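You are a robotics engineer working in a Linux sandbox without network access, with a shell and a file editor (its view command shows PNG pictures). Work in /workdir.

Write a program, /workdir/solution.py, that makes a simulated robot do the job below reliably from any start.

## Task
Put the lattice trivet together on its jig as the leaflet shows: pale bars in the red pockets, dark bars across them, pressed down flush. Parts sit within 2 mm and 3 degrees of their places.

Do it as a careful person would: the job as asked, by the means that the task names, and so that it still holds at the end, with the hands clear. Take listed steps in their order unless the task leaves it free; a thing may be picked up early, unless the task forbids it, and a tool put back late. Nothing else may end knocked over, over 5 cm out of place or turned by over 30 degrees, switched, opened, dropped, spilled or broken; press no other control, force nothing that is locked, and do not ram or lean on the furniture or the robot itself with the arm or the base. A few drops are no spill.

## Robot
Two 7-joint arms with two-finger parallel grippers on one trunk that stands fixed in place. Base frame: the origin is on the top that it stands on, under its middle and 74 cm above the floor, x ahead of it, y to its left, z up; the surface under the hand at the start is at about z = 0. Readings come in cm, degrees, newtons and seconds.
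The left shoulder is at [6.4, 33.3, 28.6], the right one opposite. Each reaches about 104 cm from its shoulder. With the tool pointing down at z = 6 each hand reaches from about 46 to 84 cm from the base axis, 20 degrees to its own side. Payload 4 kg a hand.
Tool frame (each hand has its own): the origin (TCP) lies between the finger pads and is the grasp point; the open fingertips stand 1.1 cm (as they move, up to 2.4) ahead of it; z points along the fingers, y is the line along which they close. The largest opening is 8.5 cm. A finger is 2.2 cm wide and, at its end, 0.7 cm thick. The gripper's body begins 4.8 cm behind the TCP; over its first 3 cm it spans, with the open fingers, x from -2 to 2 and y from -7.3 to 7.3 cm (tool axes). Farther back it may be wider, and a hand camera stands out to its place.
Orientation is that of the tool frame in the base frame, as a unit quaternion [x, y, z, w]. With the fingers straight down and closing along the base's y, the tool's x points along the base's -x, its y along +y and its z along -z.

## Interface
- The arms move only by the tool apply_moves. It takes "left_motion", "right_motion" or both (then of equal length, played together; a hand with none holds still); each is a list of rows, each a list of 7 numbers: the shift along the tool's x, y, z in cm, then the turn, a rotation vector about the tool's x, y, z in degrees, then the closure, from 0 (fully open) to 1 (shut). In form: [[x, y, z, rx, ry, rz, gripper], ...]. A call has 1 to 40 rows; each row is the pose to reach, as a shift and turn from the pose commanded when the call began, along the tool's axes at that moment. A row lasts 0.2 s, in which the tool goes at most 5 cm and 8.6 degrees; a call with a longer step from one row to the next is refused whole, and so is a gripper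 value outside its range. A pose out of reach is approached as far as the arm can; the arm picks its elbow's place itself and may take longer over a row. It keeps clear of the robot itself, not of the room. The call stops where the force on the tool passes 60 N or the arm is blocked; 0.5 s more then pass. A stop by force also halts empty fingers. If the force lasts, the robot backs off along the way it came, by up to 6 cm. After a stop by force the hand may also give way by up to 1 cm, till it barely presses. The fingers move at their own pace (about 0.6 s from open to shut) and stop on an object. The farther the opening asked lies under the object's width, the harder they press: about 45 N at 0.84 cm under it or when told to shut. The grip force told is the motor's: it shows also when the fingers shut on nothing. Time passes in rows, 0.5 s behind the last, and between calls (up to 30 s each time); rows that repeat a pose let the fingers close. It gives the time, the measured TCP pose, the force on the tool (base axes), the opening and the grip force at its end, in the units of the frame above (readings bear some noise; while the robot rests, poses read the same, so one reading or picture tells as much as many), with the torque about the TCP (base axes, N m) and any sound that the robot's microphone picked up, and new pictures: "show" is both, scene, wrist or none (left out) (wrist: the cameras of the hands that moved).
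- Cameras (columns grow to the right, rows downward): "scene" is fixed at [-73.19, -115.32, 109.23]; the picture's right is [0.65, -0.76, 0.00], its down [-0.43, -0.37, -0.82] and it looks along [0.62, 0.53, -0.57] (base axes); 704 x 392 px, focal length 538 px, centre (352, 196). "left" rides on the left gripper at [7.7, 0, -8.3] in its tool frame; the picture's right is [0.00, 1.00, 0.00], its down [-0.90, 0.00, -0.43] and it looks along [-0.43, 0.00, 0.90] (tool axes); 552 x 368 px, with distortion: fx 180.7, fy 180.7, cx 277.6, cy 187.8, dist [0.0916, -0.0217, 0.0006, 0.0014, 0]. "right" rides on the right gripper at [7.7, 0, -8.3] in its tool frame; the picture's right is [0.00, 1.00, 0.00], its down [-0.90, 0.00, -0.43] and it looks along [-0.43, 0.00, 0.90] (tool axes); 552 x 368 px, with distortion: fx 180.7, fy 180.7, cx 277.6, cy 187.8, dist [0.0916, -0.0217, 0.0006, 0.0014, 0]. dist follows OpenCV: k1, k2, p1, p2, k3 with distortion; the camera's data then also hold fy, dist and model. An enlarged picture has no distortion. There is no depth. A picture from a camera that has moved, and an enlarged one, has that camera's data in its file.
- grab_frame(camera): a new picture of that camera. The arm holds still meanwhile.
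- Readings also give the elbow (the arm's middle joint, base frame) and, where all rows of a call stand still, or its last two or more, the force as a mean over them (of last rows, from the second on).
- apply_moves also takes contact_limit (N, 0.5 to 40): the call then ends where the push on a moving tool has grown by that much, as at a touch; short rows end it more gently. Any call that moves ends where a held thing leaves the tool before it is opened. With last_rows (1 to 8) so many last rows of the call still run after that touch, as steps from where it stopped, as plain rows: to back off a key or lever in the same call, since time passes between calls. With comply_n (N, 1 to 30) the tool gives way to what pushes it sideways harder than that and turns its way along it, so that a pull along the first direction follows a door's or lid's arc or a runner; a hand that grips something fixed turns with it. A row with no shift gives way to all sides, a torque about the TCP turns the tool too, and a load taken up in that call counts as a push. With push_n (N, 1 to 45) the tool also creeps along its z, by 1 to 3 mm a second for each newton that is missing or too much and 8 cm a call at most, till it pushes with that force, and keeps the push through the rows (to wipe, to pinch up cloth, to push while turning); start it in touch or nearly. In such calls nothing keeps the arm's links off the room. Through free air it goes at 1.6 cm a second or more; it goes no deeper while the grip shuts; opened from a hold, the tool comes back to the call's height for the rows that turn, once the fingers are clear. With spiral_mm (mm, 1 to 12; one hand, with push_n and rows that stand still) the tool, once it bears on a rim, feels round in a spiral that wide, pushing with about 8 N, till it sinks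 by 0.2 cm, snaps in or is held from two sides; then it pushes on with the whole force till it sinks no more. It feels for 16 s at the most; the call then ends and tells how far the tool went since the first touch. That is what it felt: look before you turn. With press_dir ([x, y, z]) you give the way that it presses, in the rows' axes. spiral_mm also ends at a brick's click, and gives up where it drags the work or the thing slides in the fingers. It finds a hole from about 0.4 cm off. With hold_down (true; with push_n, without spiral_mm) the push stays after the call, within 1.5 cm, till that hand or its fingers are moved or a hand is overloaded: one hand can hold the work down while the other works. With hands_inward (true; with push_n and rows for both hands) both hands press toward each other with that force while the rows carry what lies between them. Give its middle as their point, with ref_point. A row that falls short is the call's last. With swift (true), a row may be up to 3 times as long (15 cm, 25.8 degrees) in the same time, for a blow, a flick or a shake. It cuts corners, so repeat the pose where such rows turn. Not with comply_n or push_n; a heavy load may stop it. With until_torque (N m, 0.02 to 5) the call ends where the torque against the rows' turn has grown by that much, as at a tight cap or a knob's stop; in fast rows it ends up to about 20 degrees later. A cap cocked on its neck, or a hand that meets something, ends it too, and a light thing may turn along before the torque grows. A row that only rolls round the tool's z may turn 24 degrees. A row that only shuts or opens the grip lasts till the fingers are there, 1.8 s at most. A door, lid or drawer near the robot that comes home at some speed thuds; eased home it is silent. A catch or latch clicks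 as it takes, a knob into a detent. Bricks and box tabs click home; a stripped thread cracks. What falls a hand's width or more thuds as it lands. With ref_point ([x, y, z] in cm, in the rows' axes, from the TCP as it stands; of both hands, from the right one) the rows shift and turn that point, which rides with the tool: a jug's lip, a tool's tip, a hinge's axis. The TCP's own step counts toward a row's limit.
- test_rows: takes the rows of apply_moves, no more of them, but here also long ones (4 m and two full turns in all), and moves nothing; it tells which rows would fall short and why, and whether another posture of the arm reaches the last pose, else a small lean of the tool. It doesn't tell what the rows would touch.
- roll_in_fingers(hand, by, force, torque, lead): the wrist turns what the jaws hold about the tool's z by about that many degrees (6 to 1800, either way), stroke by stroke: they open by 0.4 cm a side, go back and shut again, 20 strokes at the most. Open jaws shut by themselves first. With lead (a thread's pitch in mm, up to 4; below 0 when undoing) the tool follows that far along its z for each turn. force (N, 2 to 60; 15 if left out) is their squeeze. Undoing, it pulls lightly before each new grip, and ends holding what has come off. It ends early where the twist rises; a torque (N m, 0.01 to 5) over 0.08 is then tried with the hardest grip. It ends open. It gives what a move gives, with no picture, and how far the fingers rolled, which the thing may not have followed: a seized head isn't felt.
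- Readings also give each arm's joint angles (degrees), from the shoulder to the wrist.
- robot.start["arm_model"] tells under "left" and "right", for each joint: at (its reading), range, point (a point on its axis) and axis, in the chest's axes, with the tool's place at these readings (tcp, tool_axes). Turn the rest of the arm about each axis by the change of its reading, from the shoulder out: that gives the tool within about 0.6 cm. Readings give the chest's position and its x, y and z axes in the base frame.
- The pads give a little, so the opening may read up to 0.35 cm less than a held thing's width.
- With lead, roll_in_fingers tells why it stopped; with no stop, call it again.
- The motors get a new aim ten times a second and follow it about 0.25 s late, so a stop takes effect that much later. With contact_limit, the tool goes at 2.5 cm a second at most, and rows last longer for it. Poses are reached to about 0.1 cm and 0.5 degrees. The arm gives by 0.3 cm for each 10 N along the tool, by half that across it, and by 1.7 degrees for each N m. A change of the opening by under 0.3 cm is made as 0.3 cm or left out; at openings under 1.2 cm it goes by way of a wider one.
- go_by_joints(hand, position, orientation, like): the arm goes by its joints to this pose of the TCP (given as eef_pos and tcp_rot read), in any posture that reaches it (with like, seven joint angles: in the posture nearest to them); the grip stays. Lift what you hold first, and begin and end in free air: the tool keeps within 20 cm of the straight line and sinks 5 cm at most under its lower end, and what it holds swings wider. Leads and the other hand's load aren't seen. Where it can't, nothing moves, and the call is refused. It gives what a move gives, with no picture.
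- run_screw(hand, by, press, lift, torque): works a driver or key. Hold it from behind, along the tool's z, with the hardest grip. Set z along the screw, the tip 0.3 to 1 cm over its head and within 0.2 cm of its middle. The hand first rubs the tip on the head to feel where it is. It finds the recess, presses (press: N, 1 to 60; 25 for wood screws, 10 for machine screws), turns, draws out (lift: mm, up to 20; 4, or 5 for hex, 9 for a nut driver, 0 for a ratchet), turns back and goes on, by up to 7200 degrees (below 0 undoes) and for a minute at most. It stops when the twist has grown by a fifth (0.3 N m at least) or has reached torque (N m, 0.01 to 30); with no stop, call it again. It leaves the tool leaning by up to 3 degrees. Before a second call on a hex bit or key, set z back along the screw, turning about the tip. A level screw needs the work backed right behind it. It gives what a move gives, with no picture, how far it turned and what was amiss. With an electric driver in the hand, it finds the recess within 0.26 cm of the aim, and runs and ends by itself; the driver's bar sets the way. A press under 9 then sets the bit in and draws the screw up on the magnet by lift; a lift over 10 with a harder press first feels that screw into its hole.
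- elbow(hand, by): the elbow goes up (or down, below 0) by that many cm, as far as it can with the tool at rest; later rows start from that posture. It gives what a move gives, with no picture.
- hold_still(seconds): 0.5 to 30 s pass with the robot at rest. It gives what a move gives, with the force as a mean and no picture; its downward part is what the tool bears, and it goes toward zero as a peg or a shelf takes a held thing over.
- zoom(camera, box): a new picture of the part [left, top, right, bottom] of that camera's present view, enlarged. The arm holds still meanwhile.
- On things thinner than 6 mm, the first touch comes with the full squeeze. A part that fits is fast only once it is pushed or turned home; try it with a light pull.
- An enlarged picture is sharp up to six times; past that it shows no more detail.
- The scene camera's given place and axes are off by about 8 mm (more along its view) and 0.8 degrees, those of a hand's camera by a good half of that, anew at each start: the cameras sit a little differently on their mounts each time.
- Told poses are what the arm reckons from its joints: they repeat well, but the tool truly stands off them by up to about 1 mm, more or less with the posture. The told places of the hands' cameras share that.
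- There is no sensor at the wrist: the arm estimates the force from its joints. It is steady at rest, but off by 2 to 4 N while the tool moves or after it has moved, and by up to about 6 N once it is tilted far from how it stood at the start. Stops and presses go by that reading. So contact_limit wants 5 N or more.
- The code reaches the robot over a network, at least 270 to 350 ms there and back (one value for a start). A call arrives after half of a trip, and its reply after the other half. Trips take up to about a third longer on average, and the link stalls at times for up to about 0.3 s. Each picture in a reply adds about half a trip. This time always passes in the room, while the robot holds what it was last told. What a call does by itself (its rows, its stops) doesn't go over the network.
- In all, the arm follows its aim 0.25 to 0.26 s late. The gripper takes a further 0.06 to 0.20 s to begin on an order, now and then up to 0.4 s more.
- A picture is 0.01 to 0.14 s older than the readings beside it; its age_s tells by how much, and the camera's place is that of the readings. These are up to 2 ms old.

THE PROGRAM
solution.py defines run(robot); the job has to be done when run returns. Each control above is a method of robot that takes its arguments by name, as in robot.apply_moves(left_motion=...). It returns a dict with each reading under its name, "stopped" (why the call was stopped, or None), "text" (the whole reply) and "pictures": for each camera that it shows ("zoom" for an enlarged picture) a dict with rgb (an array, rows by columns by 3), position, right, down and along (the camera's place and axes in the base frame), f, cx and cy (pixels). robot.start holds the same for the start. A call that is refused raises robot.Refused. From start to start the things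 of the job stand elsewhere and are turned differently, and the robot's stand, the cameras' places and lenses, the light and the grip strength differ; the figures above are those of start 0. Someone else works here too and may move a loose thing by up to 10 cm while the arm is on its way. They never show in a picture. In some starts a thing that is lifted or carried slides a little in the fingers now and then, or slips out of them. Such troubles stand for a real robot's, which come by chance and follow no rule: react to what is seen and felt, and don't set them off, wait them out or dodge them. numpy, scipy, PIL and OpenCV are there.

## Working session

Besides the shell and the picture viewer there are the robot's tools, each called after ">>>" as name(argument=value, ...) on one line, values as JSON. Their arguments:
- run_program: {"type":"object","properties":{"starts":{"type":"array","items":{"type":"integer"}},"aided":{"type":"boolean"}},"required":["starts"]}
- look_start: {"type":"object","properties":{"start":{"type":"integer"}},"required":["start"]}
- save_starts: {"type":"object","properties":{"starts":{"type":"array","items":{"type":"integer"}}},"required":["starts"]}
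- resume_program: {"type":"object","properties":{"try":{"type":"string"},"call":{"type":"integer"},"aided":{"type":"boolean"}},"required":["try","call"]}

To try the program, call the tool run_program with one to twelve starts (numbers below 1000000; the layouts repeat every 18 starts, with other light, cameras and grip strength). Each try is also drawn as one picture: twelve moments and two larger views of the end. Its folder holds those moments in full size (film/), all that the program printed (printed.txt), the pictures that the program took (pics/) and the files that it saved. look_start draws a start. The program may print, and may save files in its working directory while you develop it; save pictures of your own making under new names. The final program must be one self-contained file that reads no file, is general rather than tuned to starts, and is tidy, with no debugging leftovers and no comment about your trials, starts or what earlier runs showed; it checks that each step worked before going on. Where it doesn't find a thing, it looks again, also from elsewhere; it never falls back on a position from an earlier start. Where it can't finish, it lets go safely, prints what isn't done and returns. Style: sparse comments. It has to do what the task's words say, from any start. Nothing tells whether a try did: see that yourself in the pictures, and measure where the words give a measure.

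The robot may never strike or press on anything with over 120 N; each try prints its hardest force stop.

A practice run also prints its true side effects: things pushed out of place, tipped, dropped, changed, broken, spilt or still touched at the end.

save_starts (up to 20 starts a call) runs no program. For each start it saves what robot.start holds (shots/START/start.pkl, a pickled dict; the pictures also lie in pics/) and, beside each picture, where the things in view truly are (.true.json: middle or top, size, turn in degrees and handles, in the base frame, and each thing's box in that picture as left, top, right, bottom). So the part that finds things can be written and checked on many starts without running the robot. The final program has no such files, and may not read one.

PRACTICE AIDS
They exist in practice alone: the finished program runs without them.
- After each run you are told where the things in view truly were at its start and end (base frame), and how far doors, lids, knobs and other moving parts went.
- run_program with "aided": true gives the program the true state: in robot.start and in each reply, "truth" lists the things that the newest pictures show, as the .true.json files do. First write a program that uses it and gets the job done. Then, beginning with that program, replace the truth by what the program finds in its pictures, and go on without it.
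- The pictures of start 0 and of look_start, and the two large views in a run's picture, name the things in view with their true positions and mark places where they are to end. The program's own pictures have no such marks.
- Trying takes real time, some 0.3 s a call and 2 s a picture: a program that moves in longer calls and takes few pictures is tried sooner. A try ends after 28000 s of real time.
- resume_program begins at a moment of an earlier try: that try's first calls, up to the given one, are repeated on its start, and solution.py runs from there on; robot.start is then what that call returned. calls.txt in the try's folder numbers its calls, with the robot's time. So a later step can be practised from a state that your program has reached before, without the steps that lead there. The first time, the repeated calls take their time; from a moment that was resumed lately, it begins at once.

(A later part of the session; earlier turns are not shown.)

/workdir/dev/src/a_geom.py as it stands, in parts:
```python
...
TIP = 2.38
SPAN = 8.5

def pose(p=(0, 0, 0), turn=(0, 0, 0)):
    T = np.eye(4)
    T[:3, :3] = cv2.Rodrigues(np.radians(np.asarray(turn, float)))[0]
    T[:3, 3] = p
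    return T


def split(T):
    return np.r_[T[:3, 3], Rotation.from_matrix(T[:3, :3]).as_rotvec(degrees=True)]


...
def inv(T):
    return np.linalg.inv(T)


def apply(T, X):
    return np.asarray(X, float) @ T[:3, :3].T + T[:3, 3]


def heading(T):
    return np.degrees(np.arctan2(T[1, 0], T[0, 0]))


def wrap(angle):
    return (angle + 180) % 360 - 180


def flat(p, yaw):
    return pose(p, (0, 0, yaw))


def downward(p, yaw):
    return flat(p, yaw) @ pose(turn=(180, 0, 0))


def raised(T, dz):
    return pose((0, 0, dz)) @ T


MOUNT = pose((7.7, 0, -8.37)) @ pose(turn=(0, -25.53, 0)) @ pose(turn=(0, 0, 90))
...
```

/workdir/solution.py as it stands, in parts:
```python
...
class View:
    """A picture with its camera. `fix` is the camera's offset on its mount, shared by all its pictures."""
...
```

View /workdir/dev/m.png

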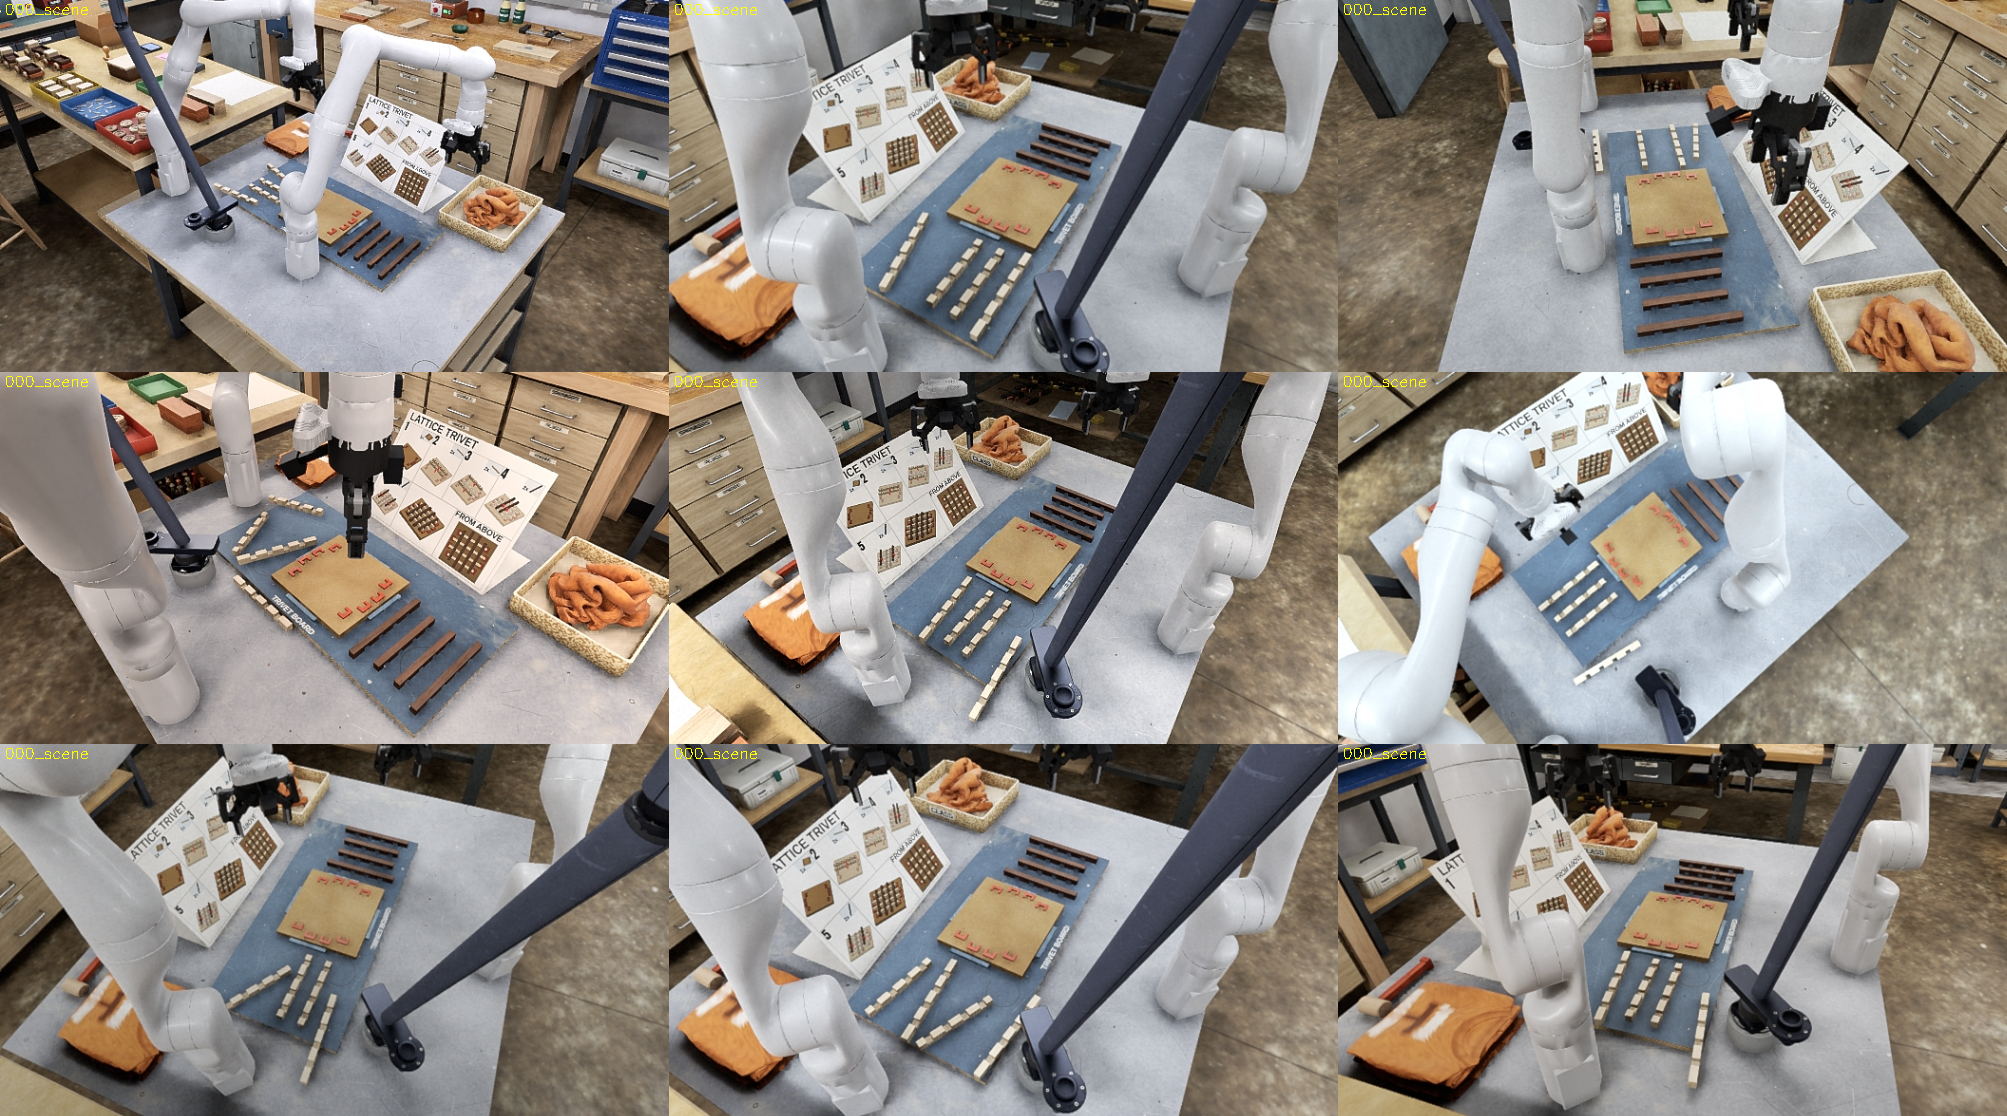

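```bash
cd /workdir; cat > dev/src/d_hand.py <<'EOF'


def swing(T):
    """Splits a tool's orientation into its lean from straight down (a rotation vector) and its heading."""
    z = T[:3, 2]
    axis = np.cross((0, 0, -1), z)
    lean = axis / (np.linalg.norm(axis) + 1e-12) * np.degrees(np.arctan2(np.linalg.norm(axis), -z[2]))
    return lean, heading(pose(turn=-lean) @ T)


class Hand:
    """One arm; `aim` is the pose last commanded, `at` the pose last read."""

    def __init__(self, robot, side):
        self.robot, self.side = robot, side
        self.sign = 1 if side == "right" else -1
        self.fix = np.zeros(6)
        self.read(robot.start)
        self.aim, self.gap = self.at, self.opening

    def read(self, reply):
        self.at = pose(reply[self.side + "_eef_pos"])
        self.at[:3, :3] = Rotation.from_quat(reply[self.side + "_tcp_rot"]).as_matrix()
        self.opening = reply[self.side + "_opening"]
        self.force = np.array(reply[self.side + "_contact_force"])
        self.wrist = self.sign * reply[self.side + "_joint angles"][-1]
        self.stopped, self.reply = reply["stopped"], reply

    def bearing(self, p):
        return np.degrees(np.arctan2(p[1] + self.sign * SHOULDER[1], p[0] - SHOULDER[0]))

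    def twist(self, T):
        """About the angle that the last joint needs for this pose."""
        return wrap(swing(T)[1] - self.bearing(T[:3, 3]))

    def poses(self, path, step):
        """Cuts a path into rows' poses, turning the way round that keeps the last joint off its stop."""
        out, A = [], self.aim
        twist = self.wrist + wrap(self.twist(A) - self.wrist)
        for B in path:
            (lean_a, yaw), (lean_b, _) = swing(A), swing(B)
            a, b = A[:3, 3], B[:3, 3]
            turn = self.twist(B) - twist + self.bearing(b) - self.bearing(a)
            n = int(np.ceil(max(np.linalg.norm(b - a) / step, (abs(turn) + np.linalg.norm(lean_b - lean_a)) / 8, 1e-9)))
            for t in np.arange(1, n + 1) / n:
                out.append(pose(a + t * (b - a), lean_a + t * (lean_b - lean_a)) @ downward((0, 0, 0), yaw + t * turn))
            A, twist = B, self.twist(B)
        return out

    def rows(self, poses):
        closure = float(np.clip(1 - self.gap / SPAN, 0, 1))
        return {self.side + "_motion": [split(inv(self.aim) @ T).tolist() + [closure] for T in poses]}

    def move(self, *path, gap=None, step=4.0, settle=1, **options):
        """Goes through the poses in straight lines. Tells whether it got there without a stop."""
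        self.gap = self.gap if gap is None else gap
        poses = self.poses(path, step) + [path[-1]] * settle
        while poses:
            n = 1
            while n < min(40, len(poses)) and np.linalg.norm(split(inv(self.aim) @ poses[n])[3:]) < 170:
                n += 1
            self.read(self.robot.apply_moves(**self.rows(poses[:n]), **options))
            self.aim, poses = poses[n - 1], poses[n:]
            miss = split(inv(self.aim) @ self.at)
            if self.stopped or np.linalg.norm(miss[:3]) > 0.8 or np.linalg.norm(miss[3:]) > 4:
                self.aim = self.at
                return False
        return True

    def grip(self, gap):
        return self.move(self.aim, gap=gap, settle=2)

    def look(self, box=None):
        if box is None:
            picture = self.robot.grab_frame(camera=self.side)["pictures"][self.side]
        else:
            picture = self.robot.zoom(camera=self.side, box=box)["pictures"]["zoom"]
        return View(picture, self.fix, self.opening)

    def peer(self, target, twist, distance, slant):
        """Looks at a point from that far off, at that slant from the vertical."""
        T = downward((0, 0, 0), self.bearing(target) + twist) @ pose(turn=(0, 9.5 - slant, 0))
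        T[:3, 3] = target - apply(T @ MOUNT, distance * np.array([0, -0.276, 0.961]))
        self.move(T, gap=SPAN)
        return self.look()
EOF
sed -i 's/^SPAN = 8.5/SPAN = 8.5\nSHOULDER = (6.4, 33.3)/' dev/src/a_geom.py
cat > dev/col1.py <<'EOF'

import pickle
np.set_printoptions(suppress=True,precision=2,linewidth=170)
def run(robot):
    truth=robot.start['truth']
    L,R=Hand(robot,'left'),Hand(robot,'right')
    def note(tag,H=R):
        print(tag,H.at[:3,3],'twist',round(H.twist(H.at)),'q7',H.wrist,H.stopped,[l for l in H.reply['text'].split('\n') if not l.startswith(('left_','right_','chest','right joint','left joint'))])
    L.move(raised(L.aim,42-L.aim[2,3]),downward((32,56,42),100)); note('park',L)
    R.move(raised(R.aim,40-R.aim[2,3]),downward((36,-12,40),0)); note('survey'); R.look()
    j=[o for o in truth if o['name']=='trivet jig'][0]
    jig=flat(j['centre'][:2]+[3],j['yaw']+180)
    for twist,dist,slant in ((-90,24,28),(-20,20,0),(40,22,32),(100,22,15)):
        R.peer(jig[:3,3],twist,dist,slant); note('cal')
    for u,tw in ((24,(100,0,-100)),(-24,(-100,0,100))):
        for t in tw:
            R.peer(apply(jig,(u,1,-1)),t,30,22); note('side')
    R.move(downward(jig[:3,3]+[0,0,18],R.bearing(jig[:3,3])))
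    for o in [o for o in truth if 'maple' in o['name']]+[o for o in truth if 'walnut' in o['name']][:1]:
        p=np.array(o['centre'])
        G=min((downward(p+[0,0,10],o['yaw']+k) for k in (0,180)),key=lambda T:abs(R.twist(T)))
        R.move(G,gap=3.4); note('bar'); R.look()
    R.move(downward((30,-10,30),0))
    if robot.start['right_eef_pos'][1]<-55:
        R.move(downward((40,-10,95),0)); note('far')
        print(R.reply['text'])
        R.robot.apply_moves(right_motion=[[0,0,0,0,0,0,0]]); R.read(R.robot.hold_still(seconds=.5)); note('after')
EOF
cat > dev/build.sh <<'EOF'
#!/bin/bash
cd /workdir/dev; cat src/[a-d]*.py "$@" > ../solution.py
EOF
chmod +x dev/build.sh; dev/build.sh col1.py; python3 -c "import solution"
```

```text
(no output)
```

>>> run_program(starts=[0,9], aided=true)

```text
start 0: the program ran to its end; ended at 82 s after 40 calls; force stops 0; side effects: none; picture: runs/009_start0/film.png
truly, at the start (base frame, cm): short maple bar middle [22.7, 2.0, 2.3], turned -90.0 degrees; long maple bar middle [15.8, 10.7, 2.3], turned 97.0 degrees; long maple bar middle [34.6, 6.0, 2.3], turned -103.0 degrees; short maple bar middle [27.9, 2.0, 2.3], turned -90.0 degrees; short walnut bar middle [26.0, -43.7, 2.3], turned 0.0 degrees; long walnut bar middle [26.0, -38.5, 2.3], turned 0.0 degrees; long walnut bar middle [26.0, -54.1, 2.3], turned 0.0 degrees; short walnut bar middle [26.0, -48.9, 2.3], turned 0.0 degrees; orange t-shirt middle [65.0, -64.8, 4.3], its own corners (two of the hem, then the upper outer ends) [[54.4, -62.6, 0.8], [76.5, -59.8, 1.7], [71.0, -65.3, 0.7], [61.6, -65.2, 0.7]], the middle of its top edge [74.5, -67.6, 0.8], 17% lying open; plywood crate middle [65.0, -64.0, 2.8], turned 180.0 degrees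; trivet jig middle [28.0, -22.0, 2.5], turned -90.0 degrees; trivet board middle [30.0, -22.0, 1.1], turned -90.0 degrees; trivet leaflet middle [63.9, -25.9, 13.3], turned -97.0 degrees
truly, at the end (base frame, cm): short maple bar middle [22.7, 2.0, 2.3], turned -90.0 degrees; long maple bar middle [15.8, 10.7, 2.3], turned 97.0 degrees; long maple bar middle [34.6, 6.0, 2.3], turned -103.0 degrees; short maple bar middle [27.9, 2.0, 2.3], turned -90.0 degrees; short walnut bar middle [26.0, -43.7, 2.3], turned 0.0 degrees; long walnut bar middle [26.0, -38.5, 2.3], turned 0.0 degrees; long walnut bar middle [26.0, -54.1, 2.3], turned 0.0 degrees; short walnut bar middle [26.0, -48.9, 2.3], turned 0.0 degrees; truck chassis middle [31.0, 55.0, 18.5], turned 92.0 degrees; truck chassis middle [39.5, 55.0, 18.5], turned 93.0 degrees; truck chassis middle [31.0, 55.0, 16.7], turned 91.0 degrees; truck chassis middle [39.5, 55.0, 16.7], turned 90.0 degrees; truck chassis middle [31.0, 55.0, 14.9], turned 92.0 degrees; truck chassis middle [39.5, 55.0, 14.9], turned 90.0 degrees; large toy wheel middle [13.9, 62.3, 17.9], turned 89.0 degrees; large toy wheel middle [14.2, 62.4, 16.5], turned 89.0 degrees
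park [31.87 56.04 42.01] twist 58 q7 52.4 None ['clock: 9.3']
survey [ 36.02 -11.95  39.98] twist -36 q7 -36.8 None ['clock: 16.3']
cal [ 28.52 -23.14  18.72] twist -87 q7 -50.5 None ['clock: 19.9']
cal [ 23.52 -22.89  14.78] twist -40 q7 -23.9 None ['clock: 24.1', 'right hand out of reach, approached as far as the arm can: row 10 (row 10: joint 4 at its end (1 is at the shoulder); short by 0.6 cm and 5.0 degrees)']
cal [ 28.47 -20.82  16.84] twist 38 q7 -8.0 None ['clock: 28.4']
cal [ 29.65 -24.26  16.61] twist 106 q7 44.2 None ['clock: 32.0']
side [25.21  2.69 23.21] twist 97 q7 47.8 None ['clock: 35.0']
side [28.02  3.66 23.2 ] twist 0 q7 -22.5 None ['clock: 39.5']
side [28.55  0.75 23.27] twist -97 q7 -92.5 None ['clock: 43.9']
side [ 25.65 -47.48  23.25] twist -96 q7 -74.1 None ['clock: 48.3']
side [ 28.58 -47.02  23.31] twist 0 q7 2.4 None ['clock: 52.7']
side [ 27.69 -44.25  23.26] twist 96 q7 73.0 None ['clock: 57.2']
bar [22.63  2.01 12.2 ] twist 25 q7 0.4 None ['clock: 62.7']
bar [15.73 10.69 12.22] twist 19 q7 -5.1 None ['clock: 64.9']
bar [34.62  5.93 12.2 ] twist 23 q7 3.3 None ['clock: 67.3']
bar [27.83  1.94 12.19] twist 31 q7 6.8 None ['clock: 69.2']
bar [ 25.9  -43.73  12.28] twist 28 q7 26.2 None ['clock: 73.0']
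far [33.66 -9.98 53.17] twist -41 q7 -46.4 None ['clock: 79.2', 'right hand out of reach, approached as far as the arm can: row 7 (row 7: joint 6 at its end (1 is at the shoulder); short by 3.5 cm and 0.0 degrees)']
clock: 79.2
left_eef_pos: [31.89, 56.01, 42.01]
left_tcp_rot: [0.642, 0.767, -0.002, 0.0]
left_contact_force: [-0.7, 0.8, -1.0]
left_ft_torque: [-0.08, -0.2, 0.04]
left_opening: 8.52
left_finger_force: 0.1
left_joint angles: [6.2, 5.2, 54.3, 82.3, -4.2, 94.9, -52.4]
left_elbow: [10.4, 33.3, 70.41]
right_eef_pos: [33.66, -9.98, 53.17]
right_tcp_rot: [1.0, -0.001, -0.001, 0.0]
right_contact_force: [2.1, 1.7, 2.0]
right_ft_torque: [-0.3, 0.31, 0.25]
right_opening: 3.43
right_finger_force: 0.1
right_joint angles: [19.0, 13.1, -31.4, 51.3, 7.5, 117.4, -46.4]
right_elbow: [14.9, -30.59, 69.59]
right hand out of reach, approached as far as the arm can: row 7 (row 7: joint 6 at its end (1 is at the shoulder); short by 3.5 cm and 0.0 degrees)
right joints allow a turn about the tool's z of: [130.0, -220.0]
chest position: [0.0, 0.02, 28.58]
chest axes: [[1.0, 0.0, 0.0], [0.0, 1.0, 0.0], [0.0, 0.0, 1.0]]
after [33.67 -9.98 53.14] twist -41 q7 -46.4 None ['clock: 81.9']

start 9: the program ran to its end; ended at 78 s after 37 calls; force stops 0; side effects: none; picture: runs/009_start9/film.png
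truly, at the start (base frame, cm): short maple bar middle [13.1, 13.7, 2.3], turned -70.0 degrees; long maple bar middle [7.4, 4.4, 2.3], turned 127.0 degrees; long maple bar middle [19.9, 17.4, 2.3], turned 139.0 degrees; short maple bar middle [24.7, 23.2, 2.3], turned 123.0 degrees; short walnut bar middle [49.3, -19.6, 2.3], turned 45.0 degrees; long walnut bar middle [45.6, -15.9, 2.3], turned 45.0 degrees; long walnut bar middle [56.6, -26.9, 2.3], turned 45.0 degrees; short walnut bar middle [53.0, -23.3, 2.3], turned 45.0 degrees; trivet leaflet middle [52.4, 25.1, 13.3], turned -41.0 degrees; trivet jig middle [35.4, -2.8, 2.5], turned -45.0 degrees; trivet board middle [36.8, -1.4, 1.1], turned -45.0 degrees
truly, at the end (base frame, cm): short maple bar middle [13.1, 13.7, 2.3], turned -70.0 degrees; long maple bar middle [7.4, 4.4, 2.3], turned 127.0 degrees; long maple bar middle [19.9, 17.4, 2.3], turned 139.0 degrees; short maple bar middle [24.7, 23.2, 2.3], turned 123.0 degrees; short walnut bar middle [49.3, -19.6, 2.3], turned 45.0 degrees; long walnut bar middle [45.6, -15.9, 2.3], turned 45.0 degrees; long walnut bar middle [56.6, -26.9, 2.3], turned 45.0 degrees; short walnut bar middle [53.0, -23.3, 2.3], turned 45.0 degrees; trivet jig middle [35.4, -2.8, 2.5], turned -45.0 degrees; trivet board middle [36.8, -1.4, 1.1], turned -45.0 degrees; folded orange t-shirt middle [26.3, 51.8, 3.1], turned 136.0 degrees; folded orange t-shirt middle [25.1, 51.6, 1.0], turned 134.0 degrees; toy mallet middle [44.0, 58.3, 1.7], turned 135.0 degrees
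park [31.99 56.01 42.02] twist 58 q7 57.3 None ['clock: 9.7']
survey [ 36.01 -12.01  40.  ] twist -36 q7 -42.5 None ['clock: 16.9']
cal [36.32 -3.67 18.61] twist -88 q7 -82.1 None ['clock: 20.0']
cal [29.88 -5.55 13.48] twist -23 q7 -58.9 None ['clock: 23.9']
cal [35.45 -1.49 16.8 ] twist 39 q7 2.8 None ['clock: 27.8']
cal [37.7  -4.37 16.63] twist 104 q7 54.7 None ['clock: 31.6']
side [15.79 13.59 23.24] twist 98 q7 52.6 None ['clock: 34.7']
side [18.22 15.3  23.31] twist 0 q7 -21.3 None ['clock: 39.2']
side [19.5  12.64 23.25] twist -98 q7 -97.7 None ['clock: 43.8']
side [ 51.85 -22.41  23.29] twist -98 q7 -88.1 None ['clock: 47.8']
side [ 53.52 -19.93  23.24] twist 0 q7 -12.3 None ['clock: 52.3']
side [ 50.78 -18.74  23.3 ] twist 98 q7 61.7 None ['clock: 56.9']
bar [13.08 13.76 12.26] twist 28 q7 -4.4 None ['clock: 63.7']
bar [ 7.46  4.34 12.25] twist 39 q7 -0.5 None ['clock: 65.8']
bar [19.92 17.39 12.19] twist 64 q7 30.9 None ['clock: 68.4']
bar [24.7  23.19 12.25] twist 51 q7 24.8 None ['clock: 70.5']
bar [ 49.3  -19.68  12.27] twist 27 q7 2.0 None ['clock: 74.8']
```

```bash
cd /workdir; python3 - <<'EOF'
s=open('dev/src/d_hand.py').read()
s=s.replace('''            miss = split(inv(self.aim) @ self.at)
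            if self.stopped or np.linalg.norm(miss[:3]) > 0.8 or np.linalg.norm(miss[3:]) > 4:
''','''            if self.stopped or self.side + " hand out of reach" in self.reply["text"]:
''')
open('dev/src/d_hand.py','w').write(s)
s=open('dev/col1.py').read()
s=s.replace("((-90,24,28),(-20,20,0),(40,22,32),(100,22,15))","((-90,24,30),(-20,19,10),(40,22,34),(100,22,20))")
s=s[:s.index("    if robot.start['right_eef_pos']")]
s=s.replace("        print(tag,","        if H.stopped or 'reach' in H.reply['text']: print(tag,")
open('dev/col1.py','w').write(s)
EOF
dev/build.sh col1.py
```

```text
(no output)
```

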